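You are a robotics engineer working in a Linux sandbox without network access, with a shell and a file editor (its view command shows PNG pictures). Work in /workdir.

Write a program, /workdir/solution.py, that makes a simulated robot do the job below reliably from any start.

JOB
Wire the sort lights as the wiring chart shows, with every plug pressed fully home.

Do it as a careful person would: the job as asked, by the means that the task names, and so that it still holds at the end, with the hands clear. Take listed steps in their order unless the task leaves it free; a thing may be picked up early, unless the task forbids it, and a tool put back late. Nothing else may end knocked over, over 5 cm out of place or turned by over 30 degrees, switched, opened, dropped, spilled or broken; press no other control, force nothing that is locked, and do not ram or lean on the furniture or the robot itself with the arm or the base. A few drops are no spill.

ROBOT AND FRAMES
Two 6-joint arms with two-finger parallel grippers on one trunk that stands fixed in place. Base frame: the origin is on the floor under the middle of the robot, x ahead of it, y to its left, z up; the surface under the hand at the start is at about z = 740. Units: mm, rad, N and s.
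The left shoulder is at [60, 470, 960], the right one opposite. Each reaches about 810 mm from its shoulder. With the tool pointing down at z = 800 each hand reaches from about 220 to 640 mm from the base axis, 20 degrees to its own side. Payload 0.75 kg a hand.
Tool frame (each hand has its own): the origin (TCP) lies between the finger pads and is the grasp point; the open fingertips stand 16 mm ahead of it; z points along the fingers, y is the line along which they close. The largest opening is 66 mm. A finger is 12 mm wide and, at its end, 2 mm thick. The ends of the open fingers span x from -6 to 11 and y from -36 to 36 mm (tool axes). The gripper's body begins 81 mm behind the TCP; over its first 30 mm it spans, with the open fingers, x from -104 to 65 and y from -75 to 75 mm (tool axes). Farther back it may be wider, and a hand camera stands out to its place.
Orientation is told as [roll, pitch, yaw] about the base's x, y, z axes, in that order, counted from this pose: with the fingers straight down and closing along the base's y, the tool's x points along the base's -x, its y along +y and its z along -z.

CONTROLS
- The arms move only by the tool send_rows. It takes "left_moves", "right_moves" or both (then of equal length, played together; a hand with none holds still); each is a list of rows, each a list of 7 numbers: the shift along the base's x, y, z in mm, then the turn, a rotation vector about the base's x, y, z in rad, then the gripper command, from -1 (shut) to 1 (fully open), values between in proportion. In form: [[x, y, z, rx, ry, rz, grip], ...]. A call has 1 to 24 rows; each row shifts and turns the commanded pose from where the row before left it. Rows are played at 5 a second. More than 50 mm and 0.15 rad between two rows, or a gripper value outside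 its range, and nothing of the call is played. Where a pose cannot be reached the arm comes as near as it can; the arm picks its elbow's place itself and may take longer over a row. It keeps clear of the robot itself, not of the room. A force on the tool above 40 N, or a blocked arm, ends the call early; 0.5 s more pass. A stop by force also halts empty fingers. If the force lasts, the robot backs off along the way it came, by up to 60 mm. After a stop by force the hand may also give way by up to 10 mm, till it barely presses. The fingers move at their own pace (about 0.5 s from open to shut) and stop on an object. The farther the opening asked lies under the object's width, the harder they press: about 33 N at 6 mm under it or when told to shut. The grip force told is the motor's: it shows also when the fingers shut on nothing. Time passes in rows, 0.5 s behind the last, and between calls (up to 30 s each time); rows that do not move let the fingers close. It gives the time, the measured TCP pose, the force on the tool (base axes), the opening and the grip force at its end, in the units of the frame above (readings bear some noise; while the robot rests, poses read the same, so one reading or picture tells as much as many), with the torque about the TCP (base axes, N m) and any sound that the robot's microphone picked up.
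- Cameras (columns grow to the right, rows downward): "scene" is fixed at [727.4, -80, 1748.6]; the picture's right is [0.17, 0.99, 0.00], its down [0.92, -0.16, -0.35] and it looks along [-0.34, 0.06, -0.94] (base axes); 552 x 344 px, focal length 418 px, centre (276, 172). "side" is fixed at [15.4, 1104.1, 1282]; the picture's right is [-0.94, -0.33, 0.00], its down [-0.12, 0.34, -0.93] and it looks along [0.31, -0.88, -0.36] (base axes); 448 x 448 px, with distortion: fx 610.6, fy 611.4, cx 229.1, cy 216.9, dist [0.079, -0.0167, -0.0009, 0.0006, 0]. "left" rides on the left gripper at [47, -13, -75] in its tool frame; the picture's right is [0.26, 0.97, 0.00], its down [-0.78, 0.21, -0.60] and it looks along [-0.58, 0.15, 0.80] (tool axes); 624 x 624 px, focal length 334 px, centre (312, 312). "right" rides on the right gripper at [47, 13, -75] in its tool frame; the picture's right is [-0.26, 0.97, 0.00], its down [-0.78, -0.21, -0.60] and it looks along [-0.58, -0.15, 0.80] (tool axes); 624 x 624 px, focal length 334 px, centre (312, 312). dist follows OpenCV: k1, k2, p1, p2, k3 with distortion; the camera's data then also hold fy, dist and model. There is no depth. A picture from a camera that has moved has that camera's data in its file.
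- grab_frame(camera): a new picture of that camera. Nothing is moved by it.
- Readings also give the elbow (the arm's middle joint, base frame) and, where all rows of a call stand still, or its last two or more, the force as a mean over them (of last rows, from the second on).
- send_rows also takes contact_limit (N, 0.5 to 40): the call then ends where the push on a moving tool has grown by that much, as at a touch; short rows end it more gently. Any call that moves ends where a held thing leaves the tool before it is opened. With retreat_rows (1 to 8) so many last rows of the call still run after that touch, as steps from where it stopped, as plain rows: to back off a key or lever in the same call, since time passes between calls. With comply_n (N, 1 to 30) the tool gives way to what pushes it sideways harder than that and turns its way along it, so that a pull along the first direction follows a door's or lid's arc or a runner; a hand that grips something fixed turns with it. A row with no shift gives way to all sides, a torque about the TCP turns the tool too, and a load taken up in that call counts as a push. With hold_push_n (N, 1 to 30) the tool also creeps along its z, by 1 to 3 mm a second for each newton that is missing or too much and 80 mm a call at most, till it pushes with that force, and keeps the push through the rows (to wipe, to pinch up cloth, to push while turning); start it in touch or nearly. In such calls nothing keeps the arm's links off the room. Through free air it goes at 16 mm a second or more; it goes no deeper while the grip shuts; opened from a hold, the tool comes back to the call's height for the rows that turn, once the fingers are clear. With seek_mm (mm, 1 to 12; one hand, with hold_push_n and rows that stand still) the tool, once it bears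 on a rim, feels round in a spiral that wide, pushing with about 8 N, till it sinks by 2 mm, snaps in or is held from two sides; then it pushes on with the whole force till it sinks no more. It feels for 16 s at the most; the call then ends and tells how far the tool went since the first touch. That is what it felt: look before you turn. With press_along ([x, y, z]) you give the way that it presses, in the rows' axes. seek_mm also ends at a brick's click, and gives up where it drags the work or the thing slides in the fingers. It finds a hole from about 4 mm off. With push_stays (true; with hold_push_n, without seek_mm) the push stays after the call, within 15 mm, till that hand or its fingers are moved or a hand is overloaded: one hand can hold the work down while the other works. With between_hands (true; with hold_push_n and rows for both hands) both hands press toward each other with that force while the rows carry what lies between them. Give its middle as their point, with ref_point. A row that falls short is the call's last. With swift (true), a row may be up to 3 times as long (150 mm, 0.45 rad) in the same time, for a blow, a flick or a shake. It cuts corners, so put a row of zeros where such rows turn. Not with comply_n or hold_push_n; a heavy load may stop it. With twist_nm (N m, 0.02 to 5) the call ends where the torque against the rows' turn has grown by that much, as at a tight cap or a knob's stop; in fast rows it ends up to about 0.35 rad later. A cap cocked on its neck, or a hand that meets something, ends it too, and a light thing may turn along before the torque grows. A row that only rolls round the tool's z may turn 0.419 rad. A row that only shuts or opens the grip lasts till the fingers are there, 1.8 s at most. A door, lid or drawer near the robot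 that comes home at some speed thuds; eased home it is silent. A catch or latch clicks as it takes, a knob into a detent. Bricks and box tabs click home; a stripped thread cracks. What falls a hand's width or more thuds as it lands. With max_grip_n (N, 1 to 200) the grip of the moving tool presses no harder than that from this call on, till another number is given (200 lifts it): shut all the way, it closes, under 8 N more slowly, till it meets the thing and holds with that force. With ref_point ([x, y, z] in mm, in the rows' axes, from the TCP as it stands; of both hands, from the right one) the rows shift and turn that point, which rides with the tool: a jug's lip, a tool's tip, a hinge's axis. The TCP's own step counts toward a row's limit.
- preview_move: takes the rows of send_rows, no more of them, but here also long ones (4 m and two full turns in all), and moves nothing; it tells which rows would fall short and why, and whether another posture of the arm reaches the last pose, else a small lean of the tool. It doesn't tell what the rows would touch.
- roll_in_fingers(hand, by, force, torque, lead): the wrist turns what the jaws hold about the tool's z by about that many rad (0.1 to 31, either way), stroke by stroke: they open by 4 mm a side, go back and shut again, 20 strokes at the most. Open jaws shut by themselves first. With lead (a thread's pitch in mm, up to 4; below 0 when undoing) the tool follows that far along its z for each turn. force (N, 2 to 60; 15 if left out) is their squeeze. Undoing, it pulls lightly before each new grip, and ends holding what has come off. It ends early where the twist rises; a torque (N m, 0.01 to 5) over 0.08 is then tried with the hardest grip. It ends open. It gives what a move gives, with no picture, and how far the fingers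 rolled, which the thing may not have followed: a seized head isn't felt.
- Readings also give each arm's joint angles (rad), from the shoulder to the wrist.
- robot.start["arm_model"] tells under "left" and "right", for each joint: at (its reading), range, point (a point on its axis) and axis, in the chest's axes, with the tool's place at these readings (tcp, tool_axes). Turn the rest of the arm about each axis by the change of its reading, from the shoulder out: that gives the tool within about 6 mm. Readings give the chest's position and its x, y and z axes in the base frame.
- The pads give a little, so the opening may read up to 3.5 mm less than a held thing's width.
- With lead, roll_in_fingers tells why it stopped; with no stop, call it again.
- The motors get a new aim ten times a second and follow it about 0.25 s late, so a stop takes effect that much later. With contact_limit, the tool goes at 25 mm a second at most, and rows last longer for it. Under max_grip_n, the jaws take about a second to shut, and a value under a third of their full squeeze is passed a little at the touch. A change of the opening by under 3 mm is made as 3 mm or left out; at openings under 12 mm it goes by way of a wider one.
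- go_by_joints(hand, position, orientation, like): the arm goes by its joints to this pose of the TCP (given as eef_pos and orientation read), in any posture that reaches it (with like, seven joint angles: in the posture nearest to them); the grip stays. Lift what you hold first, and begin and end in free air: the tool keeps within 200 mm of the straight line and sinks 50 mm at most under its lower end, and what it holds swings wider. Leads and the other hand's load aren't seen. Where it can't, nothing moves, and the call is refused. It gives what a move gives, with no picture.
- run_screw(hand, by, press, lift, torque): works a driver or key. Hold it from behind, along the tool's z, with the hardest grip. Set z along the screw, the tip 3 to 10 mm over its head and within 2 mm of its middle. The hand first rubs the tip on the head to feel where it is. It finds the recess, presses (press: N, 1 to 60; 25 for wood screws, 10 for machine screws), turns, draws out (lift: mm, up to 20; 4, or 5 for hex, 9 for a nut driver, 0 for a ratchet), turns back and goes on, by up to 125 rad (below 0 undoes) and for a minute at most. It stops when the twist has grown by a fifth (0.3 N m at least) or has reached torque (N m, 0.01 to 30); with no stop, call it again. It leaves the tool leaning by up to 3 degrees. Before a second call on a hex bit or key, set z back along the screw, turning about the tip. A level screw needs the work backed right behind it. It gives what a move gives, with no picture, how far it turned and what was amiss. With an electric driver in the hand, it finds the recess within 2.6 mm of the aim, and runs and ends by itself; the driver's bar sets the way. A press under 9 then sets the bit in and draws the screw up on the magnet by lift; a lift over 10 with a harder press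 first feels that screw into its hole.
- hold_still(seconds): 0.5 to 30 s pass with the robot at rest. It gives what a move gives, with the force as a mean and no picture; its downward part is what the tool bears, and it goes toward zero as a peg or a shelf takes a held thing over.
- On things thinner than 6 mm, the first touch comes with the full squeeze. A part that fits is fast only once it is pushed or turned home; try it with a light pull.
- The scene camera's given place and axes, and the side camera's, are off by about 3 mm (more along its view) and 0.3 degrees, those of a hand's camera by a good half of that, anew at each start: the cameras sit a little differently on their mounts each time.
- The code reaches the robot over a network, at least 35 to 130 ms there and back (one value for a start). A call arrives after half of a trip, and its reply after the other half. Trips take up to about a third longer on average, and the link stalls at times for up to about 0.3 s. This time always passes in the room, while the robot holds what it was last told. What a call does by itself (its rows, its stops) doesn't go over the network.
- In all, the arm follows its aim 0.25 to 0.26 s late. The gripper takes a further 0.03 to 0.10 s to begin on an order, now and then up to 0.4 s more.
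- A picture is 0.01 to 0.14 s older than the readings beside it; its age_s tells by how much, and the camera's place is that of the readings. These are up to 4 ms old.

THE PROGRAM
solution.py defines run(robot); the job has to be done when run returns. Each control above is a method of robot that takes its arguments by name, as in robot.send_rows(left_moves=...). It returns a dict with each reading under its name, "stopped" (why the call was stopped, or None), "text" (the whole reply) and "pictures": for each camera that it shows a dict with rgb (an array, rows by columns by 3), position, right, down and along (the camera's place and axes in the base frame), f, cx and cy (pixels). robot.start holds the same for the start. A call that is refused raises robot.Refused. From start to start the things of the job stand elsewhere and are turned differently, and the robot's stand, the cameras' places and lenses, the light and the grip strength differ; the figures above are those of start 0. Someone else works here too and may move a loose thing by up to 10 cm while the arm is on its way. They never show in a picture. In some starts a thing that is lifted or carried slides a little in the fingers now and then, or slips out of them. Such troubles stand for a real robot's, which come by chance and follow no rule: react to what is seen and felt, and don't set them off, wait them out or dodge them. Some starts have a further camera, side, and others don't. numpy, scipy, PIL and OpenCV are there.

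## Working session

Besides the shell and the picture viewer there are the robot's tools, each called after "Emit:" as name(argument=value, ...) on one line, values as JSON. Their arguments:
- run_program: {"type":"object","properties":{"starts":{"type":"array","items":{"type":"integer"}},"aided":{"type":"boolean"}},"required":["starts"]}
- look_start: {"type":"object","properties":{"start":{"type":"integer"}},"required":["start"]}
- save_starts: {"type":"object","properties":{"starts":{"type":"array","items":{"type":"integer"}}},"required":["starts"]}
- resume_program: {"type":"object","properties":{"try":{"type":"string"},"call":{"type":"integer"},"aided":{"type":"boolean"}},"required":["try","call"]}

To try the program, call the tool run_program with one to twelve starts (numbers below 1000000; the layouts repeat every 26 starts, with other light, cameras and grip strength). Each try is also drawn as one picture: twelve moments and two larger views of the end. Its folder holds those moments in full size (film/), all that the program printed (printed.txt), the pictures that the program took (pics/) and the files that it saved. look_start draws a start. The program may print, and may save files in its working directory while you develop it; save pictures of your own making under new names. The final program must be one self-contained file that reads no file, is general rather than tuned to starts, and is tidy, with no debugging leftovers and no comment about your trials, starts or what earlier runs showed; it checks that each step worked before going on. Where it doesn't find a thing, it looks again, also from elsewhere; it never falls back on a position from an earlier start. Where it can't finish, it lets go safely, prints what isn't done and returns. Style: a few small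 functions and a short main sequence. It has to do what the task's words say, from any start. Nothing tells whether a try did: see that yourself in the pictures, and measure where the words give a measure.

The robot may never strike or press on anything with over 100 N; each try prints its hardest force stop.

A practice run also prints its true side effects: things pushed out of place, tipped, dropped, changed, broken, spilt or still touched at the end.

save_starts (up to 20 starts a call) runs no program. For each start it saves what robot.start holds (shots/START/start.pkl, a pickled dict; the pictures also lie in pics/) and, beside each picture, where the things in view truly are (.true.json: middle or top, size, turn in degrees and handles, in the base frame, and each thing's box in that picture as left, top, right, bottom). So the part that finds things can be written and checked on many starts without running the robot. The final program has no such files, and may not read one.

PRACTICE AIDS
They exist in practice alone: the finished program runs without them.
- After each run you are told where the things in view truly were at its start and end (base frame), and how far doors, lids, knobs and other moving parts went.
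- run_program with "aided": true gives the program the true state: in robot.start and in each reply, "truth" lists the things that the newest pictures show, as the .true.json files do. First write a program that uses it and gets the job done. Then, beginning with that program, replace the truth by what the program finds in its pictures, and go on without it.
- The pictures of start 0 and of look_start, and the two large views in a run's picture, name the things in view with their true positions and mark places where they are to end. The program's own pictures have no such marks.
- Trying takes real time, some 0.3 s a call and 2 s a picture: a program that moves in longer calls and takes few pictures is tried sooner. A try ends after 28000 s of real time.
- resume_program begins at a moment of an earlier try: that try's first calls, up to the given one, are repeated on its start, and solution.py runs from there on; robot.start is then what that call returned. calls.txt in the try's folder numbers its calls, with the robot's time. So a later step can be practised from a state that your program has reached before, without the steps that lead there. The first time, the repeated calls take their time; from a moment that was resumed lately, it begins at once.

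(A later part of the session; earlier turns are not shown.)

Emit:
run_program(starts=[101,142,102,108])

```text
start 101: the program ran to its end; ended at 1228 s after 1056 calls; force stops 0; side effects: none; picture: runs/039_start101/film.png
truly, at the start (base frame, mm): power lead middle [289.0, 302.0, 743.0]; power plug middle [391.0, 329.0, 746.0], turned -89.0 degrees; power plug middle [392.0, 277.0, 746.0], turned -89.0 degrees; scanner lead middle [272.0, 35.0, 743.0]; scanner plug middle [350.0, 106.0, 746.0], turned -62.0 degrees; scanner plug middle [375.0, 60.0, 746.0], turned -62.0 degrees; link lead middle [302.0, 406.0, 743.0]; link plug middle [404.0, 441.0, 747.0], turned -85.0 degrees; link plug middle [408.0, 389.0, 747.0], turned -85.0 degrees; link lead middle [289.0, 163.0, 743.0]; link plug middle [371.0, 234.0, 747.0], turned -63.0 degrees; link plug middle [394.0, 187.0, 747.0], turned -63.0 degrees; link lead middle [278.0, -72.0, 744.0]; link plug middle [373.0, -9.0, 747.0], turned -67.0 degrees; link plug middle [376.0, -56.0, 747.0], turned -61.0 degrees; link lead middle [283.0, -132.0, 744.0]
truly, at the end (base frame, mm): power lead middle [513.0, 357.0, 814.0]; power plug middle [505.0, 292.0, 796.0], turned 90.0 degrees; power plug middle [506.0, 470.0, 797.0], turned -2.0 degrees; scanner lead middle [498.0, 286.0, 811.0]; scanner plug middle [505.0, 242.0, 797.0], turned -91.0 degrees; scanner plug middle [505.0, 380.0, 797.0], turned -90.0 degrees; link lead middle [499.0, 103.0, 823.0]; link plug middle [505.0, 192.0, 794.0], turned 90.0 degrees; link plug middle [505.0, 122.0, 794.0], turned 91.0 degrees; link lead middle [482.0, 12.0, 800.0]; link plug middle [505.0, 78.0, 794.0], turned 90.0 degrees; link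 plug middle [505.0, 24.0, 794.0], turned 90.0 degrees; link lead middle [509.0, 9.0, 821.0]; link plug middle [505.0, -20.0, 794.0], turned 90.0 degrees; link plug middle [505.0, -74.0, 794.0], turned 90.0 degrees; link lead middle [546.0, -111.0, 857.0]
B OUT - C IN: this hand cannot bring the plug to its socket as it holds it
C OUT - D IN: stopped in row 5 (right hand): the held thing left the tool; the commanded pose is now the measured one
A OUT - B IN: this hand cannot bring the plug to its socket as it holds it
SCANNER DATA - CONTROLLER DATA: the hand has no straight way
All leads are wired and their plugs are home.

start 142: the program ran to its end; ended at 1030 s after 868 calls; force stops 0; side effects: none; picture: runs/039_start142/film.png
truly, at the start (base frame, mm): power lead middle [332.0, 242.0, 743.0]; power plug middle [429.0, 283.0, 746.0], turned -82.0 degrees; power plug middle [436.0, 231.0, 746.0], turned -82.0 degrees; scanner lead middle [312.0, 8.0, 745.0]; scanner plug middle [410.0, 45.0, 746.0], turned -83.0 degrees; scanner plug middle [416.0, -7.0, 746.0], turned -84.0 degrees; link lead middle [322.0, 373.0, 743.0]; link plug middle [427.0, 396.0, 747.0], turned -92.0 degrees; link plug middle [425.0, 344.0, 747.0], turned -92.0 degrees; link lead middle [333.0, 117.0, 743.0]; link plug middle [416.0, 185.0, 747.0], turned -65.0 degrees; link plug middle [438.0, 138.0, 747.0], turned -65.0 degrees; link lead middle [320.0, -58.0, 744.0]; link plug middle [426.0, -61.0, 747.0], turned -107.0 degrees; link plug middle [414.0, -112.0, 747.0], turned -105.0 degrees; link lead middle [280.0, -201.0, 743.0]
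truly, at the end (base frame, mm): power lead middle [541.0, 303.0, 814.0]; power plug middle [555.0, 420.0, 796.0], turned 88.0 degrees; power plug middle [555.0, 242.0, 796.0], turned 90.0 degrees; scanner lead middle [585.0, 263.0, 853.0]; scanner plug middle [555.0, 192.0, 797.0], turned 89.0 degrees; scanner plug middle [555.0, 330.0, 797.0], turned -91.0 degrees; link lead middle [537.0, 65.0, 804.0]; link plug middle [555.0, 142.0, 794.0], turned 90.0 degrees; link plug middle [555.0, 72.0, 794.0], turned 90.0 degrees; link lead middle [530.0, -28.0, 878.0]; link plug middle [555.0, 28.0, 794.0], turned 89.0 degrees; link plug middle [555.0, -27.0, 794.0], turned -90.0 degrees; link lead middle [531.0, -69.0, 794.0]; link plug middle [555.0, -124.0, 794.0], turned -90.0 degrees; link plug middle [555.0, -70.0, 794.0], turned 90.0 degrees; link lead middle [580.0, -146.0, 846.0]
B OUT - C IN: the fingers do not come down beside the plug
B OUT - C IN: this hand cannot bring the plug to its socket as it holds it
CONTROLLER OUT - A IN: this hand cannot bring the plug to its socket as it holds it
All leads are wired and their plugs are home.

start 102: the program ran to its end; ended at 1717 s after 1472 calls; force stops 1, the hardest at 40 N; side effects: none; picture: runs/039_start102/film.png
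truly, at the start (base frame, mm): power lead middle [328.0, 265.0, 743.0]; power plug middle [427.0, 298.0, 746.0], turned -85.0 degrees; power plug middle [431.0, 247.0, 746.0], turned -85.0 degrees; scanner lead middle [343.0, 63.0, 743.0]; scanner plug middle [447.0, 76.0, 746.0], turned -97.0 degrees; scanner plug middle [441.0, 24.0, 746.0], turned -97.0 degrees; link lead middle [341.0, 421.0, 743.0]; link plug middle [448.0, 433.0, 747.0], turned -97.0 degrees; link plug middle [441.0, 382.0, 747.0], turned -97.0 degrees; link lead middle [341.0, 156.0, 743.0]; link plug middle [447.0, 175.0, 747.0], turned -94.0 degrees; link plug middle [444.0, 123.0, 747.0], turned -94.0 degrees; link lead middle [315.0, -28.0, 743.0]; link plug middle [421.0, -44.0, 747.0], turned -112.0 degrees; link plug middle [402.0, -92.0, 747.0], turned -112.0 degrees; link lead middle [315.0, -203.0, 743.0]
truly, at the end (base frame, mm): power lead middle [551.0, 305.0, 816.0]; power plug middle [555.0, 420.0, 796.0], turned 178.0 degrees; power plug middle [555.0, 242.0, 796.0], turned 89.0 degrees; scanner lead middle [586.0, 261.0, 859.0]; scanner plug middle [555.0, 193.0, 797.0], turned 91.0 degrees; scanner plug middle [555.0, 330.0, 797.0], turned -90.0 degrees; link lead middle [578.0, 45.0, 834.0]; link plug middle [655.0, 42.0, 760.0], turned -68.0 degrees; link plug middle [589.0, 63.0, 793.0], turned -51.0 degrees; link lead middle [592.0, -21.0, 881.0]; link plug middle [555.0, -26.0, 794.0], turned 90.0 degrees; link plug middle [555.0, 28.0, 794.0], turned 89.0 degrees; link lead middle [535.0, -114.0, 799.0]; link plug middle [555.0, -124.0, 794.0], turned 90.0 degrees; link plug middle [555.0, -71.0, 794.0], turned 90.0 degrees; link lead middle [596.0, -160.0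, 859.0]
B OUT - C IN: the plug does not find the socket C IN
B OUT - C IN: this hand cannot bring the plug to its socket as it holds it
B OUT - C IN: this hand cannot bring the plug to its socket as it holds it
D OUT - BUZZER IN: this hand cannot bring the plug to its socket as it holds it
CONTROLLER OUT - A IN: stopped (left hand): the force on the tool passed its limit at 40 N (the readings are from after the stop); the commanded pose is now the measured one
CONTROLLER OUT - A IN: the other end of the lead in A IN is not found
CONTROLLER OUT - A IN: stopped in row 2 (left hand): the arm was blocked; the commanded pose is now the measured one
CONTROLLER OUT - A IN: the other end of the lead in A IN is not found
CONTROLLER OUT - A IN: the plug has not stayed in A IN
CONTROLLER OUT - A IN: no link lead is found
CONTROLLER OUT - A IN: no link lead is found
pressing in A OUT: stopped in row 1 (left hand): the held thing left the tool; the commanded pose is now the measured one
CONTROLLER OUT - A IN: no link lead is found
Not done: no plug is home in CONTROLLER OUT, A IN.

start 108: the program ran to its end; ended at 975 s after 844 calls; force stops 0; side effects: none; picture: runs/039_start108/film.png
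truly, at the start (base frame, mm): power lead middle [356.0, 330.0, 743.0]; power plug middle [461.0, 340.0, 746.0], turned -99.0 degrees; power plug middle [453.0, 289.0, 746.0], turned -99.0 degrees; scanner lead middle [327.0, 59.0, 743.0]; scanner plug middle [403.0, 132.0, 746.0], turned -60.0 degrees; scanner plug middle [429.0, 87.0, 746.0], turned -60.0 degrees; link lead middle [326.0, 438.0, 743.0]; link plug middle [433.0, 449.0, 747.0], turned -98.0 degrees; link plug middle [425.0, 398.0, 747.0], turned -98.0 degrees; link lead middle [376.0, 168.0, 743.0]; link plug middle [470.0, 218.0, 747.0], turned -73.0 degrees; link plug middle [485.0, 168.0, 747.0], turned -73.0 degrees; link lead middle [328.0, -38.0, 744.0]; link plug middle [427.0, 4.0, 747.0], turned -81.0 degrees; link plug middle [435.0, -47.0, 747.0], turned -81.0 degrees; link lead middle [264.0, -78.0, 743.0]
truly, at the end (base frame, mm): power lead middle [549.0, 355.0, 816.0]; power plug middle [556.0, 470.0, 796.0], turned 180.0 degrees; power plug middle [555.0, 292.0, 796.0], turned 89.0 degrees; scanner lead middle [578.0, 313.0, 867.0]; scanner plug middle [555.0, 242.0, 797.0], turned 89.0 degrees; scanner plug middle [555.0, 380.0, 797.0], turned -91.0 degrees; link lead middle [602.0, 168.0, 875.0]; link plug middle [555.0, 122.0, 794.0], turned 90.0 degrees; link plug middle [555.0, 192.0, 794.0], turned 90.0 degrees; link lead middle [570.0, -4.0, 844.0]; link plug middle [555.0, 78.0, 794.0], turned 90.0 degrees; link plug middle [555.0, 24.0, 794.0], turned 90.0 degrees; link lead middle [545.0, -47.0, 792.0]; link plug middle [555.0, -20.0, 794.0], turned -90.0 degrees; link plug middle [555.0, -74.0, 794.0], turned 90.0 degrees; link lead middle [602.0, -144.0, 866.0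]
B OUT - C IN: the fingers do not come down beside the plug
B OUT - C IN: this hand cannot bring the plug to its socket as it holds it
All leads are wired and their plugs are home.
```

```bash
cd /workdir; L=$(grep -a -n "PLAN \['CONTROLLER OUT', 'A IN'" runs/039_start102/log.txt | head -1 | cut -d: -f1); sed -n "$L,+260p" runs/039_start102/log.txt | grep -av "settle\|  row \|  back\|  rock\|  probe\|  pull\|^socket\|lying\|CHECK" | cut -c1-165 | head -100; cat > dev/t_land.py <<'EOF'
import glob,re,sys,numpy as np
for grp in sys.argv[1:]:
    rows=[]
    for f in sorted(sum([glob.glob(f'/workdir/runs/{a}*/log.txt') for a in grp.split(',')],[])):
        land=None; plan=None
        for l in open(f,errors='ignore'):
            m=re.match(r'CARRY (\w+ \w+) \S+ \[(\S+) (\S+) 740',l)
            if m: land=(m[1],float(m[2])+215,float(m[3])); n=0; plan=None
            if l.startswith('  merits') and land: n+=1
            m=re.match(r"PLAN \['[^,]*'\] \w+ \d+ \[(.*?)\] \[(.*?)\]",l)
            if m and land:
                p=list(map(float,m[1].split())); d=list(map(float,m[2].split()))
                plan=[f[14:-8],land[0],land[1]-p[0],p[1]-land[2],(d[0])%360-180,d[1],d[2],n,'?']; rows.append(plan); land=None
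            if plan and plan[-1]=='?' and l.startswith(('TROUBLE','SEATED')): plan[-1]=l[:6]
    a=np.array([r[2:8] for r in rows])
    print(grp,len(rows),'ok %.2f'%np.mean([r[-1]=='SEATED' for r in rows]))
    for i,k in enumerate(('before','dy','head','pitch','roll','looks')): print('  ',k,np.percentile(a[:,i] if i in(0,1,5) else abs(a[:,i]),[5,25,50,75,90,97]).round(0))
    if len(rows)<40:
        for r in rows: print(r[0],r[1],*np.round(r[2:8]).astype(int),r[8])
EOF
python3 dev/t_land.py 026,027,030,032,036 039
```

```text
PLAN ['CONTROLLER OUT', 'A IN'] left 52 [436.6 384.5 747.7] [-7.1 0.6 3.0] 0.85 0.00 [0.26 0.46 2.44 -2.88 0.44 -0.17] 2.20
jump left [395.3 389.7 839.2] [0.28 0.06 2.56 -2.44 0.18 -0.61] [0.006 -0.015 -0.004 0.043 0.002 -0.045] 836.10
jump left [406.2 388.3 785.9] [0.28 0.30 2.53 -2.82 0.37 -0.22] [0.004 -0.011 -0.000 0.015 -0.002 -0.009] 837.30
KEEP 65 near
near 0.78 [436.5 384.1 748.7] [-7.2 0.1 3.1] was [436.6 384.5 747.7] [-7.1 0.6 3.0]
follow left 2 [411.9 387.2 773.7] [0.27 0.37 2.51 -2.85 0.42 -0.19] [0.002 -0.004 0.000 -0.008 0.008 0.006] 839.50
follow left 2 [418.0 386.4 765.8] [0.27 0.41 2.48 -2.87 0.43 -0.18] [-0.001 -0.004 0.000 -0.014 0.006 0.009] 840.50
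follow left 3 [425.3 385.5 754.8] [0.27 0.46 2.45 -2.88 0.45 -0.17] [-0.002 -0.003 -0.002 -0.010 0.005 0.006] 843.30
picked 15.80 32.80 [12.7 -0.7 20.7] 52 -0.16 51.45
CARRY A IN 0 [338.7 174.6 740.0] 
follow left 3 [421.7 385.5 816.8] [0.27 0.21 2.49 -2.73 0.26 -0.34] [0.002 -0.009 -0.002 -0.012 0.004 0.007] 845.70
follow left 7 [388.2 389.9 1000.0] [0.37 -0.44 2.74 -2.59 0.50 -0.48] [-0.010 -0.022 -0.004 -0.006 -0.011 -0.001] 847.70
DRAW 0 0
  creep [353.7 391.8 1240.0] [357.7 396.8 1241.8] [-0.6, 3.4, -6.0] 857.80
KEEP 66 dbg
jump left [349.3 349.9 1271.1] [0.67 -0.74 1.99 -0.70 0.73 -1.68] [0.005 -0.010 0.003 -0.012 0.011 0.009] 859.40
jump left [341.0 302.7 1268.6] [0.85 -0.66 1.93 -0.77 0.83 -0.80] [-0.004 -0.011 0.004 0.007 0.007 -0.013] 860.80
jump left [332.8 255.5 1216.2] [1.01 -0.56 1.96 -0.83 0.92 0.08] [-0.002 -0.009 0.002 0.006 0.006 -0.010] 862.20
jump left [325.8 215.1 1133.4] [1.13 -0.39 2.02 -0.89 1.01 0.84] [-0.002 -0.007 -0.001 0.009 0.006 -0.009] 863.60
jump left [318.7 174.6 1030.0] [1.23 -0.08 2.03 -0.95 1.09 1.60] [-0.000 -0.008 0.003 0.002 0.001 0.000] 864.90
follow left 2 [318.7 174.6 980.0] [1.23 -0.01 2.13 -1.04 1.00 1.77] [0.004 -0.012 0.007 0.004 0.003 0.003] 865.90
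follow left 6 [442.1 124.6 940.0] [0.98 0.35 1.77 -1.10 0.81 1.66] [0.003 0.001 -0.002 0.008 0.003 -0.005] 867.80
follow left 6 [545.5 74.6 841.9] [0.87 0.82 1.30 -1.11 0.73 1.59] [0.002 -0.003 0.007 0.007 0.004 -0.006] 869.60
KEEP 67 held
held 0.42 [-0.28 0.66 -3.10] [-0.5 -26.4 -1.0]
follow left 5 [533.1 76.3 820.5] [0.94 0.96 1.44 -1.88 1.01 2.37] [-0.000 -0.003 0.005 0.009 -0.002 -0.004] 871.90
follow left 2 [533.1 76.3 814.5] [0.94 0.98 1.43 -1.88 1.01 2.37] [-0.000 -0.002 0.002 0.006 -0.003 -0.004] 872.90
KEEP 68 stand
standing A IN 0.71 1.00 [0.32 0.93 3.41] [1.21 0.20 2.00]
jump left [516.3 77.0 839.8] [0.97 0.88 1.51 -1.83 1.00 2.34] [0.001 0.006 0.004 0.008 0.003 -0.002] 881.70
follow left 4 [540.6 76.7 833.9] [0.93 0.92 1.43 -1.84 0.97 2.31] [0.002 -0.003 0.005 0.005 -0.000 -0.001] 883.10
HEARD heard: snap
KEEP 69 stand
standing A IN 0.57 1.00 [0.68 0.02 -0.05] [-1.50 4.03 1.01]
SEATED A IN 895.70
jump left [466.1 115.8 867.6] [1.01 0.67 1.55 -1.16 1.04 1.59] [0.000 0.006 -0.001 -0.003 0.005 0.004] 897.80
jump left [434.3 154.9 896.8] [0.89 0.47 1.55 -0.57 1.08 0.83] [0.004 0.002 0.002 -0.002 0.002 0.002] 899.20
jump left [402.5 194.0 925.9] [0.67 0.29 1.64 0.03 1.12 0.08] [0.002 0.001 -0.004 -0.003 0.008 0.001] 900.70
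KEEP 70 look
look [442.7 174.6 747.0] 0.96 ('l', 394, 124, 140, 1.34) ('p', 423, 301, 0, 1.3) ('p', 430, 253, 10, 1.3)
  merits (np.float64(0.8), 0) least 1.50
jump left [413.2 93.9 918.9] [0.81 0.55 1.25 0.01 1.26 0.22] [0.000 -0.004 0.006 -0.004 0.002 0.000] 903.60
KEEP 71 look
look [453.4 74.5 740.0] 0.96 ('l', 393, 127, 140, 1.35) ('s', 444, 27, -10, 1.23) ('s', 434, 81, 160, 1.01) ('p', 429, 250, 0, 1.26)
  merits (np.float64(2.8), 1) least 1.50
PLAN ['CONTROLLER OUT'] left 56 [392.3 125.3 750.3] [141.1 16.2 3.4] 0.69 0.00 [0.78 0.96 1.07 0.07 1.42 0.01] 0.00
jump left [410.7 110.5 852.7] [0.77 0.88 0.89 0.07 1.67 0.01] [0.002 -0.006 0.012 -0.002 -0.008 -0.004] 905.70
follow left 3 [406.4 113.9 796.5] [0.77 0.94 0.99 0.07 1.53 0.01] [-0.003 0.003 -0.009 0.003 0.010 -0.007] 906.90
KEEP 72 near
near 0.71 [393.5 125.1 752.6] [140.3 11.6 93.5] was [392.3 125.3 750.3] [141.1 16.2 3.4]
follow left 2 [407.0 113.9 782.0] [0.77 1.04 0.85 0.08 1.64 -0.00] [-0.001 -0.005 0.009 -0.004 -0.002 -0.006] 908.30
follow left 2 [404.0 116.3 772.8] [0.77 1.04 0.88 0.08 1.61 -0.01] [0.000 0.004 -0.004 -0.003 0.008 0.000] 909.30
follow left 3 [400.5 119.3 761.7] [0.77 1.04 0.92 0.08 1.57 -0.01] [-0.001 0.004 -0.015 -0.003 0.016 -0.003] 911.30
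picked 12.90 32.90 [16.6 -0.7 21.9] 56 -0.26 55.76
CARRY CONTROLLER OUT 180 None Q
follow left 3 [404.0 117.7 821.1] [0.77 0.96 0.88 0.07 1.70 -0.01] [0.000 0.010 -0.002 -0.000 0.002 0.003] 913.50
follow left 16 [553.5 153.3 845.0] [0.29 0.84 1.29 1.20 1.05 -2.02] [-0.000 -0.001 0.002 -0.010 0.002 -0.002] 917.30
KEEP 73 held
held 0.39 [-2.45 2.51 0.08] [1.36 0.84 -0.43]
follow left 3 [553.0 150.6 828.6] [0.30 0.86 1.32 1.24 0.99 -2.07] [-0.004 -0.001 -0.001 -0.008 0.003 -0.006] 919.00
follow left 3 [553.0 150.6 822.6] [0.30 0.87 1.31 1.24 0.99 -2.08] [-0.002 -0.001 0.002 -0.008 0.002 -0.006] 920.10
follow left 3 [552.9 152.6 828.6] [0.29 0.85 1.32 1.24 0.99 -2.07] [0.007 0.026 -0.006 0.002 -0.015 -0.023] 934.50
TROUBLE holding the arm has not arrived 13.00
LAY DOWN [360.0 161.4 747.0] [145.0 -0.0 0.0] [145.0 25.0 33.0]
jump left [551.2 158.2 874.8] [0.29 0.75 1.33 1.17 1.03 -1.98] [0.004 0.104 -0.008 0.052 -0.038 -0.084] 938.90
TROUBLE stopped (left hand): the force on the tool passed its limit at 40 N (the readings are from after the stop); the commanded pose is now the measured one
WORK FREE left
  creep [494.1 258.2 1010.0] [504.6 256.5 1015.0] [9.5, -1.9, -1.2] 948.60
jump left [329.2 138.8 924.2] [1.07 0.31 1.68 -0.43 1.21 -1.44] [-0.002 -0.003 -0.002 0.002 0.004 0.002] 951.30
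KEEP 74 look
look [375.0 161.4 747.0] 0.94 ('s', 453, 79, -10, 1.24) ('s', 449, 26, -10, 1.23)
  merits least 1.50
jump left [407.8 51.8 917.2] [1.02 0.71 1.03 -0.40 1.41 -1.60] [0.001 -0.005 0.009 0.004 -0.004 -0.003] 954.50
KEEP 75 look
look [453.5 74.4 740.0] 0.94 ('s', 443, 26, -10, 1.21) ('s', 452, 77, -10, 1.21)
  merits least 1.50
jump left [415.2 151.9 917.2] [0.88 0.57 1.27 -0.37 1.47 -1.21] [-0.000 0.006 -0.003 0.004 0.002 -0.003] 956.20
KEEP 76 look
look [443.5 194.4 740.0] 0.94 ('s', 450, 77, -10, 1.21) ('s', 444, 26, -10, 1.18) ('p', 429, 248, 0, 1.3) ('p', 423, 299, 0, 1.22)
  merits least 1.50
jump left [401.1 -17.3 917.2] [1.02 0.64 1.15 -0.21 0.97 -2.62] [-0.000 0.002 -0.001 -0.001 0.007 -0.002] 958.70
KEEP 77 look
look [443.5 -45.6 740.0] 0.96
  merits least 1.50
jump left [297.8 51.8 917.2] [1.21 0.53 1.34 -0.40 1.37 -1.36] [-0.001 0.005 -0.003 0.002 0.002 -0.004] 961.20
KEEP 78 look
look [343.5 74.4 740.0] 0.94 ('s', 450, 79, -10, 1.25) ('s', 447, 26, -10, 1.25)
  merits least 0.50
jump left [437.8 101.8 917.2] [0.92 0.61 1.21 -0.41 1.30 -1.65] [0.002 -0.003 0.005 -0.001 0.005 -0.000] 963.00
KEEP 79 look
look [483.5 124.4 740.0] 0.94 ('s', 450, 78, -10, 1.2) ('s', 440, 27, -10, 1.14) ('p', 429, 249, 0, 1.28) ('p', 425, 301, 0, 1.22)
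  merits least 0.50
jump left [432.6 27.7 917.2] [0.98 0.67 1.09 -0.36 1.15 -2.11] [0.000 -0.003 0.008 -0.001 0.000 0.005] 964.80
KEEP 80 look
look [483.5 24.4 740.0] 0.92 ('s', 440, 27, -10, 1.13)
  merits least 0.50
jump left [395.2 221.9 917.2] [0.82 0.36 1.63 -0.39 1.31 -1.20] [0.001 -0.001 -0.000 -0.002 -0.003 -0.002] 967.00
KEEP 81 look
look [423.5 264.4 740.0] 0.94 ('s', 450, 77, -10, 1.22) ('p', 425, 303, 10, 1.3) ('p', 429, 248, 0, 1.28)
  merits least 0
026,027,030,032,036 232 ok 0.73
   before [ 81. 103. 131. 162. 178. 200.]
   dy [-83. -39.  16.  69. 103. 155.]
   head [ 2.  8. 17. 29. 48. 80.]
   pitch [ 1.  3.  8. 16. 22. 26.]
   roll [ 0.  1.  4. 12. 91. 97.]
   looks [1. 1. 1. 1. 3. 5.]
039 28 ok 0.71
   before [154. 165. 172. 179. 183. 200.]
   dy [-73. -54. -13.  55.  63.  83.]
   head [ 4. 11. 16. 26. 35. 53.]
   pitch [ 1.  3.  5. 10. 15. 18.]
   roll [ 0.  2.  6. 10. 17. 91.]
   looks [1. 1. 1. 2. 2. 3.]
039_start101 B OUT 218 59 16 -8 -10 3 TROUBL
039_start101 C OUT 168 46 16 10 -3 1 SEATED
039_start101 D OUT 166 54 11 18 -11 1 SEATED
039_start101 B IN 178 -75 -36 14 8 2 TROUBL
039_start101 A IN 179 -50 -27 11 10 1 SEATED
039_start101 CONTROLLER DATA 119 -22 114 0 -2 1 SEATED
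039_start101 CONTROLLER DC 163 -70 -12 -3 -2 1 SEATED
039_start102 B OUT 166 61 23 5 2 2 TROUBL
039_start102 C OUT 164 42 26 -3 0 1 SEATED
039_start102 D OUT 166 37 -12 12 -13 1 TROUBL
039_start102 A OUT 175 -5 10 -1 1 1 SEATED
039_start102 A IN 161 -49 -39 16 3 2 TROUBL
039_start102 CONTROLLER DATA 173 -56 -9 6 -1 1 SEATED
039_start102 CONTROLLER DC 156 -48 -34 10 -7 1 SEATED
039_start108 C IN 171 109 16 -1 90 2 TROUBL
039_start108 C OUT 159 61 26 -2 -1 1 SEATED
039_start108 D OUT 182 61 15 5 -8 1 SEATED
039_start108 B IN 185 -58 -17 8 11 5 SEATED
039_start108 A IN 153 9 -3 18 -2 1 SEATED
039_start108 CONTROLLER DATA 178 -60 -6 6 -2 1 SEATED
039_start108 CONTROLLER DC 173 -60 -28 -1 7 1 SEATED
039_start142 B OUT 172 76 12 5 93 2 TROUBL
039_start142 C OUT 174 37 7 -1 1 1 SEATED
039_start142 D OUT 179 66 22 -6 0 2 SEATED
039_start142 A OUT 196 -27 6 1 7 1 SEATED
039_start142 A IN 179 -42 -25 5 6 1 TROUBL
039_start142 CONTROLLER DATA 180 -79 0 -3 26 1 SEATED
039_start142 CONTROLLER DC 170 -54 -16 3 5 1 SEATED
```

View /workdir/runs/039_start102/film.png

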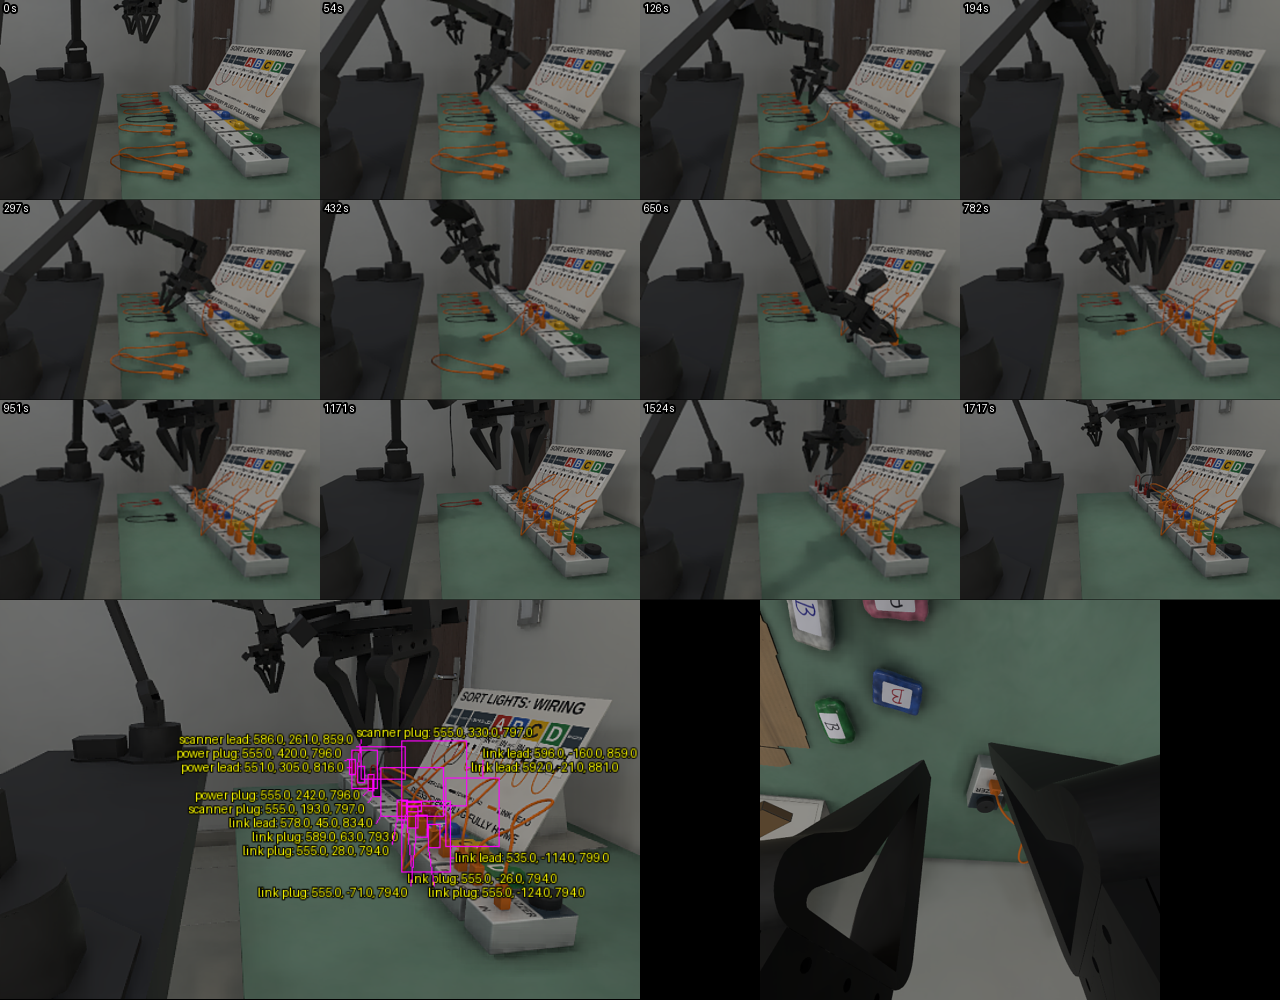

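```bash
cd /workdir && L=$(grep -a -n "KEEP 73 held" runs/039_start102/log.txt | cut -d: -f1); sed -n "$L,+32p" runs/039_start102/log.txt | grep -a "probe\|socket\|settle" | cut -c1-150; L=$(grep -a -n "ANEW" runs/039_start102/log.txt | head -1| cut -d: -f1); sed -n "$L,+45p" runs/039_start102/log.txt | grep -av "  row\|look\|merits" | cut -c1-150; echo; grep -a "standing A IN" runs/039_start102/log.txt; echo; L=$(grep -a -n "does not find the socket C IN" runs/039_start102/log.txt | head -1| cut -d: -f1); head -$L runs/039_start102/log.txt | grep -a "probe\|^held\|CARRY\|picked\|^near" | tail -32 | cut -c1-150
```

```text
  settle [-0.10 1.74 1.44]
  settle [-1.05 0.94 -1.84]
  settle [0.82 -0.45 -1.85]
  settle [-0.10 -0.92 -2.43]
  settle [-0.33 -1.07 -2.62]
  settle [-0.33 -1.07 -2.62]
  settle [-0.23 -0.97 -2.62]
  settle [-0.18 -0.94 -2.52]
  probe [0.000 0.000 0.000] 6 [-0.71 -1.02 -0.73] [-0.028 -0.145 -0.264] [-7.2, 1.4, 10.5] False
  probe [0.000 0.000 0.000] 11 [0.13 -1.35 -4.12] [0.37 -0.84 -0.54] [2.8, -0.7, 15.1] False
  probe [0.000 0.000 0.000] 14 [0.10 -1.32 -4.52] [0.67 -1.33 -1.12] [-5.4, -0.2, 19.6] False
  probe [0.000 0.000 0.000] 17 [0.33 -1.31 -4.93] [0.95 -1.67 -1.42] [-2.4, 0.6, 25.9] False
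  probe [0.000 0.000 0.000] 19 [0.36 -1.41 -4.93] [0.95 -1.72 -1.46] [-5.0, 1.3, 27.8] False
ANEW A IN
jump left [505.3 74.2 848.6] [0.94 0.74 1.47 1.83 -0.76 -1.29] [-0.001 -0.003 0.004 0.004 0.008 0.001] 976.70
socket A IN [0.02 0.98 0.10] [-0.119 0.029 -0.140]
KEEP 84 stand
standing A IN 0.60 1.00 [0.066 0.230 -0.048] [-2.36 0.33 1.67]
socket A IN [0.02 0.98 0.10] [-0.119 0.029 -0.140]
follow left 6 [533.6 75.0 815.7] [0.90 0.86 1.37 1.80 -0.72 -1.28] [0.004 -0.002 0.001 0.003 0.003 -0.004] 979.70
  settle [-5.2 -1.8 2.0]
  settle [0.69 0.93 -0.70]
  settle [1.37 0.13 -0.41]
  settle [0.55 -0.68 -0.09]
follow left 3 [546.8 75.1 806.8] [0.88 0.90 1.32 1.80 -0.71 -1.31] [0.002 -0.003 0.006 0.000 0.007 -0.002] 983.20
  pull 6 [-1.57 -0.91 -0.52] [7.5, -8.6, -9.6] 16.00
  pull 8 [-1.57 -0.91 -0.42] [6.1, -8.0, -12.1] 16.00
  pull 10 [-1.57 -0.91 -0.42] [3.9, -5.1, -14.0] 16.00
  pull 12 [-1.57 -0.91 -0.32] [5.0, -6.4, -15.1] 16.00
  pull 14 [-1.68 -0.84 -0.31] [5.0, -8.8, -17.7] 16.00
  pull 16 [-1.68 -0.94 -0.31] [4.1, -6.3, -19.9] 16.00
  pull 18 [-1.67 -0.95 -0.19] [-0.1, -1.8, -19.6] 16.00
  pull 20 [-1.58 -0.65 -0.09] [0.1, -1.6, -22.0] 15.80
  pull 22 [-1.87 -1.04 1.59] [0.2, -6.2, -22.4] 15.80
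  pull 24 [-1.48 -1.01 3.03] [-2.1, -2.9, -27.7] 15.80
  pull 26 [-1.49 -1.79 4.79] [-4.1, 3.2, -22.8] 15.80
  pull 28 [-1.8 -2.6 8.0] [-1.7, -0.6, -22.2] 16.00
HEARD heard: pop
TROUBLE stopped in row 2 (left hand): the arm was blocked; the commanded pose is now the measured one
WORK FREE left
  creep [476.0 182.9 1010.0] [478.5 176.6 1021.8] [5.9, -8.3, -1.9] 1007.80
CHECK 891 step 1007.80
jump left [329.2 138.8 924.2] [1.07 0.31 1.68 -0.43 1.21 -1.43] [-0.002 -0.006 0.003 0.002 -0.002 -0.001] 1011.50
jump left [408.1 51.6 917.2] [1.02 0.71 1.03 -0.40 1.41 -1.60] [-0.000 -0.004 0.008 0.004 0.000 -0.004] 1014.80
jump left [415.5 151.7 917.2] [0.88 0.57 1.27 -0.37 1.47 -1.21] [0.000 0.006 -0.005 0.003 0.002 -0.008] 1016.50
jump left [401.4 -17.5 917.2] [1.02 0.64 1.15 -0.21 0.97 -2.62] [-0.001 -0.001 0.004 0.002 -0.002 0.001] 1019.10

standing A IN 0.71 1.00 [0.32 0.93 3.41] [1.21 0.20 2.00]
standing A IN 0.57 1.00 [0.68 0.02 -0.05] [-1.50 4.03 1.01]
standing A IN 0.60 1.00 [0.066 0.230 -0.048] [-2.36 0.33 1.67]
standing A IN 0.33 0.50 [-0.1 2.2 5.7] [0.81 0.37 1.59]
standing A IN 0.38 0.50 [-0.06 0.44 4.61] [0.99 0.07 1.39]

near 0.77 [387.8 -45.2 746.0] [-156.3 2.6 0.2] was [387.4 -45.1 748.1] [-157.2 4.8 1.9]
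picked 15.80 33.30 [18.8 1.0 13.5] 76 0.05 75.95
CARRY C IN 0 None 
held 0.53 [-1.39 0.92 -3.08] [-0.82 1.26 1.54]
  probe [0.000 0.000 0.000] 6 [2.00 0.36 0.61] [0.120 -0.234 -0.013] [-3.7, -5.4, 12.5] False
  probe [0.000 0.000 0.000] 11 [1.97 0.22 0.45] [0.36 -0.09 -0.23] [-3.1, -5.5, 18.1] False
  probe [-2.00 0.02 0.00] 6 [-2.64 -0.28 0.73] [-0.191 0.043 -0.117] [-3.8, -5.5, 11.1] False
  probe [-2.00 0.02 0.00] 11 [-2.49 -0.38 0.56] [-0.20 0.15 -0.41] [-5.1, -6.3, 18.0] False
  probe [2.00 -0.02 0.00] 6 [2.51 -0.27 0.46] [0.008 -0.197 0.236] [-1.7, -1.1, 9.7] False
  probe [2.00 -0.02 0.00] 11 [2.52 -0.37 0.41] [-0.025 0.034 0.123] [-0.8, -1.7, 16.6] False
held 0.55 [0.32 -0.05 -0.06] [-0.74 0.37 0.11]
  probe [-0.96 1.62 0.00] 6 [0.42 1.32 0.70] [0.40 0.06 -0.11] [-6.2, -7.7, 13.3] False
  probe [-0.96 1.62 0.00] 11 [0.89 1.52 0.34] [0.50 0.20 -0.31] [-4.9, -3.9, 18.8] False
  probe [0.96 -1.62 0.00] 6 [1.01 -1.11 0.30] [-0.32 -0.02 0.31] [-4.7, -2.4, 11.9] False
  probe [0.96 -1.62 0.00] 11 [1.42 -1.27 0.33] [-0.300 0.180 0.084] [-1.6, -5.1, 18.3] False
  probe [-4.00 0.09 0.00] 6 [-2.49 0.50 0.41] [-0.105 -0.085 -0.080] [-4.5, -5.6, 11.4] False
  probe [-4.00 0.09 0.00] 11 [-2.32 0.41 0.34] [-0.46 0.16 -0.26] [-6.9, -6.9, 20.0] False
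  probe [4.00 -0.09 0.00] 6 [4.88 -1.18 -2.11] [-0.04 0.28 -0.35] [-3.5, -2.5, 11.1] False
  probe [4.00 -0.09 0.00] 11 [5.1 -1.2 -2.2] [0.23 0.46 -0.68] [-7.4, -7.2, 19.3] False
  probe [4.00 -0.09 0.00] 14 [5.0 -1.3 -2.3] [0.52 0.65 -0.87] [-9.8, -6.6, 23.4] False
held 0.55 [-0.101 -0.256 -0.146] [0.05 1.67 0.09]
  probe [-1.03 -1.58 0.00] 6 [-0.81 -1.50 0.49] [0.226 -0.065 -0.092] [-2.9, -2.7, 10.4] False
  probe [-1.03 -1.58 0.00] 11 [-0.61 -1.96 0.40] [0.44 0.11 -0.46] [-8.0, -8.1, 18.7] False
  probe [1.03 1.58 0.00] 6 [1.20 1.65 0.20] [0.212 0.110 0.009] [-6.4, -6.8, 11.8] False
  probe [1.03 1.58 0.00] 11 [1.61 1.39 0.14] [0.39 0.32 -0.22] [-3.1, -0.6, 15.2] False
  probe [0.000 0.000 0.000] 6 [2.20 -1.19 0.13] [0.28 -0.51 -0.74] [-3.4, -4.9, 11.1] False
  probe [0.000 0.000 0.000] 11 [2.58 -1.20 -0.04] [0.37 -0.27 -0.99] [-6.0, -6.0, 18.8] False
  probe [-6.0 0.1 0.0] 6 [-5.3 0.5 0.4] [0.062 -0.069 -0.034] [-4.2, -5.2, 12.0] False
  probe [-6.0 0.1 0.0] 11 [-4.81 0.36 0.16] [0.013 0.163 -0.281] [-3.1, -1.5, 18.4] False
  probe [6.0 -0.1 0.0] 6 [5.6 -1.1 -2.2] [-0.023 -0.038 -0.261] [-2.7, -2.6, 10.6] False
  probe [6.0 -0.1 0.0] 11 [5.8 -1.2 -2.4] [0.21 0.12 -0.41] [-4.8, -4.8, 17.2] False
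  probe [6.0 -0.1 0.0] 14 [5.8 -1.4 -2.5] [0.52 0.24 -0.55] [-5.6, -6.7, 23.8] False
```

```bash
cd /workdir && cat > dev/t_pr.py <<'EOF'
import glob,re,sys,numpy as np,collections
# probes that failed at force >= 14, and what followed
for f in sorted(glob.glob('/workdir/runs/02[4-9]*/log.txt')+glob.glob('/workdir/runs/0[3-9]*/log.txt')):
    L=[l for l in open(f,errors='ignore') if l.startswith(('  probe','CARRY','standing','TROUBLE','SEATED'))]
    seq=[]
    for i,l in enumerate(L):
        if l.startswith('CARRY'): name=' '.join(l.split()[1:3])+(' Q' if 'Q' in l[-3:] else '')
        m=re.match(r'  probe \[(.*?)\] (\d+) \[(.*?)\] \[(.*?)\] \[(.*?)\] (\w+)',l)
        if m:
            if m[2]=='6': seq=[]
            seq.append([float(x) for x in m[3].split()])
            nx=L[i+1] if i+1<len(L) else ''
            end=nx.startswith('TROUBLE') or re.match(r'  probe \[.*?\] 6 ',nx)
            if end and int(m[2])>=17: print(f[14:-8],name,m[1],'|',[s[2] for s in seq],'xy',seq[-1][:2],'->',nx.strip()[:58])
EOF
python3 dev/t_pr.py; grep -a -A14 "^ANEW" runs/0[23]*/log.txt | grep -ac pull; for f in $(grep -a -l ANEW runs/0[23]*/log.txt); do grep -a "  pull\|^ANEW\|^CARRY\|^TROUBLE" $f | grep -a -A1 "  pull" | grep -a -B2 -v "  pull\|^--" | cut -c1-110; done
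```

```text
030_start57 CONTROLLER DC 0.000 0.000 0.000 | [-1.95, -2.15, -2.53, -2.92] xy [1.85, 0.02] -> probe [-2.00 0.02 0.00] 6 [-2.88 -1.10 -1.46] [-0.00 0.60 
032_start64 D OUT -1.03 1.58 0.00 | [-4.44, -4.55, -4.26, -4.36] xy [-0.28, 1.05] -> probe [1.03 -1.58 0.00] 6 [-1.2 -2.2 -6.3] [0.19 0.72 -0.0
036_start90 C IN Q 0.000 0.000 0.000 | [-0.37, -3.44, -4.99, -4.9, -4.98] xy [1.21, -4.7] -> TROUBLE holding the arm has not arrived 13.80
039_start102 CONTROLLER OUT Q 0.000 0.000 0.000 | [-0.73, -4.12, -4.52, -4.93, -4.93] xy [0.36, -1.41] -> TROUBLE holding the arm has not arrived 13.00
30
  pull 26 [-0.41 2.23 -0.96] [-2.4, 0.1, -28.3] 15.90
  pull 30 [0.57 2.66 0.47] [-2.4, 4.4, -30.1] 15.90
TROUBLE the plug in D OUT does not come out
--
  pull 26 [1.1 -2.3 5.5] [-2.8, -2.7, -23.8] 16.80
  pull 30 [16.3 -12.8 63.4] [-0.3, 0.9, -2.1] 16.80
CARRY CONTROLLER DATA 0 [338.8 125.4 740.0] 0 
--
  pull 26 [0.14 -1.85 4.73] [-2.9, -3.4, -25.5] 16.80
  pull 30 [15.8 -11.4 64.7] [-0.5, 0.6, -3.1] 16.80
CARRY CONTROLLER DATA 0 [338.9 125.4 740.0] 0 
--
  pull 22 [-0.73 -1.90 4.57] [-2.1, -1.3, -20.9] 16.80
  pull 26 [0.3 -3.6 9.3] [-4.0, -2.4, -18.4] 16.80
CARRY CONTROLLER DATA 0 [339.0 125.3 740.0] 0 
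  pull 22 [-1.89 -1.41 4.77] [-3.4, -0.9, -17.0] 15.80
  pull 26 [4.8 -4.2 17.2] [10.7, -14.8, -19.0] 15.80
CARRY CONTROLLER OUT 0 [334.7 -40.4 740.0] 0 
  pull 28 [0.1 3.7 7.2] [-1.4, 2.4, -17.8] 15.90
  pull 30 [13.6 19.0 75.2] [0.6, -1.1, -4.8] 15.90
CARRY C OUT 0 [342.0 -147.6 740.0] 0 
--
  pull 24 [-0.5 -3.3 8.0] [-6.7, -0.9, -20.3] 15.80
  pull 26 [10.8 -18.2 67.1] [0.3, 1.1, -4.5] 15.80
CARRY A IN 0 [341.4 211.3 740.0] 0 
  pull 20 [2.1 -0.3 6.5] [-1.8, -0.2, -20.7] 11.80
  pull 22 [5.4 -0.3 14.7] [3.6, -2.4, -12.3] 12.10
CARRY CONTROLLER DC 0 None 0 
  pull 26 [-1.4 1.7 6.2] [-3.3, 4.9, -22.4] 15.90
  pull 28 [3.2 6.5 18.7] [10.1, 11.8, -17.2] 15.90
CARRY B OUT 0 [342.6 -118.3 740.0] 0 
--
  pull 24 [1.5 3.5 7.8] [-2.4, 2.4, -18.8] 15.90
  pull 26 [13.2 5.6 45.7] [0.1, 3.1, -10.7] 15.80
CARRY D OUT 0 [343.0 -294.5 740.0] 0 
  pull 26 [-1.49 -1.79 4.79] [-4.1, 3.2, -22.8] 15.80
  pull 28 [-1.8 -2.6 8.0] [-1.7, -0.6, -22.2] 16.00
TROUBLE stopped in row 2 (left hand): the arm was blocked; the commanded pose is now the measured one
```

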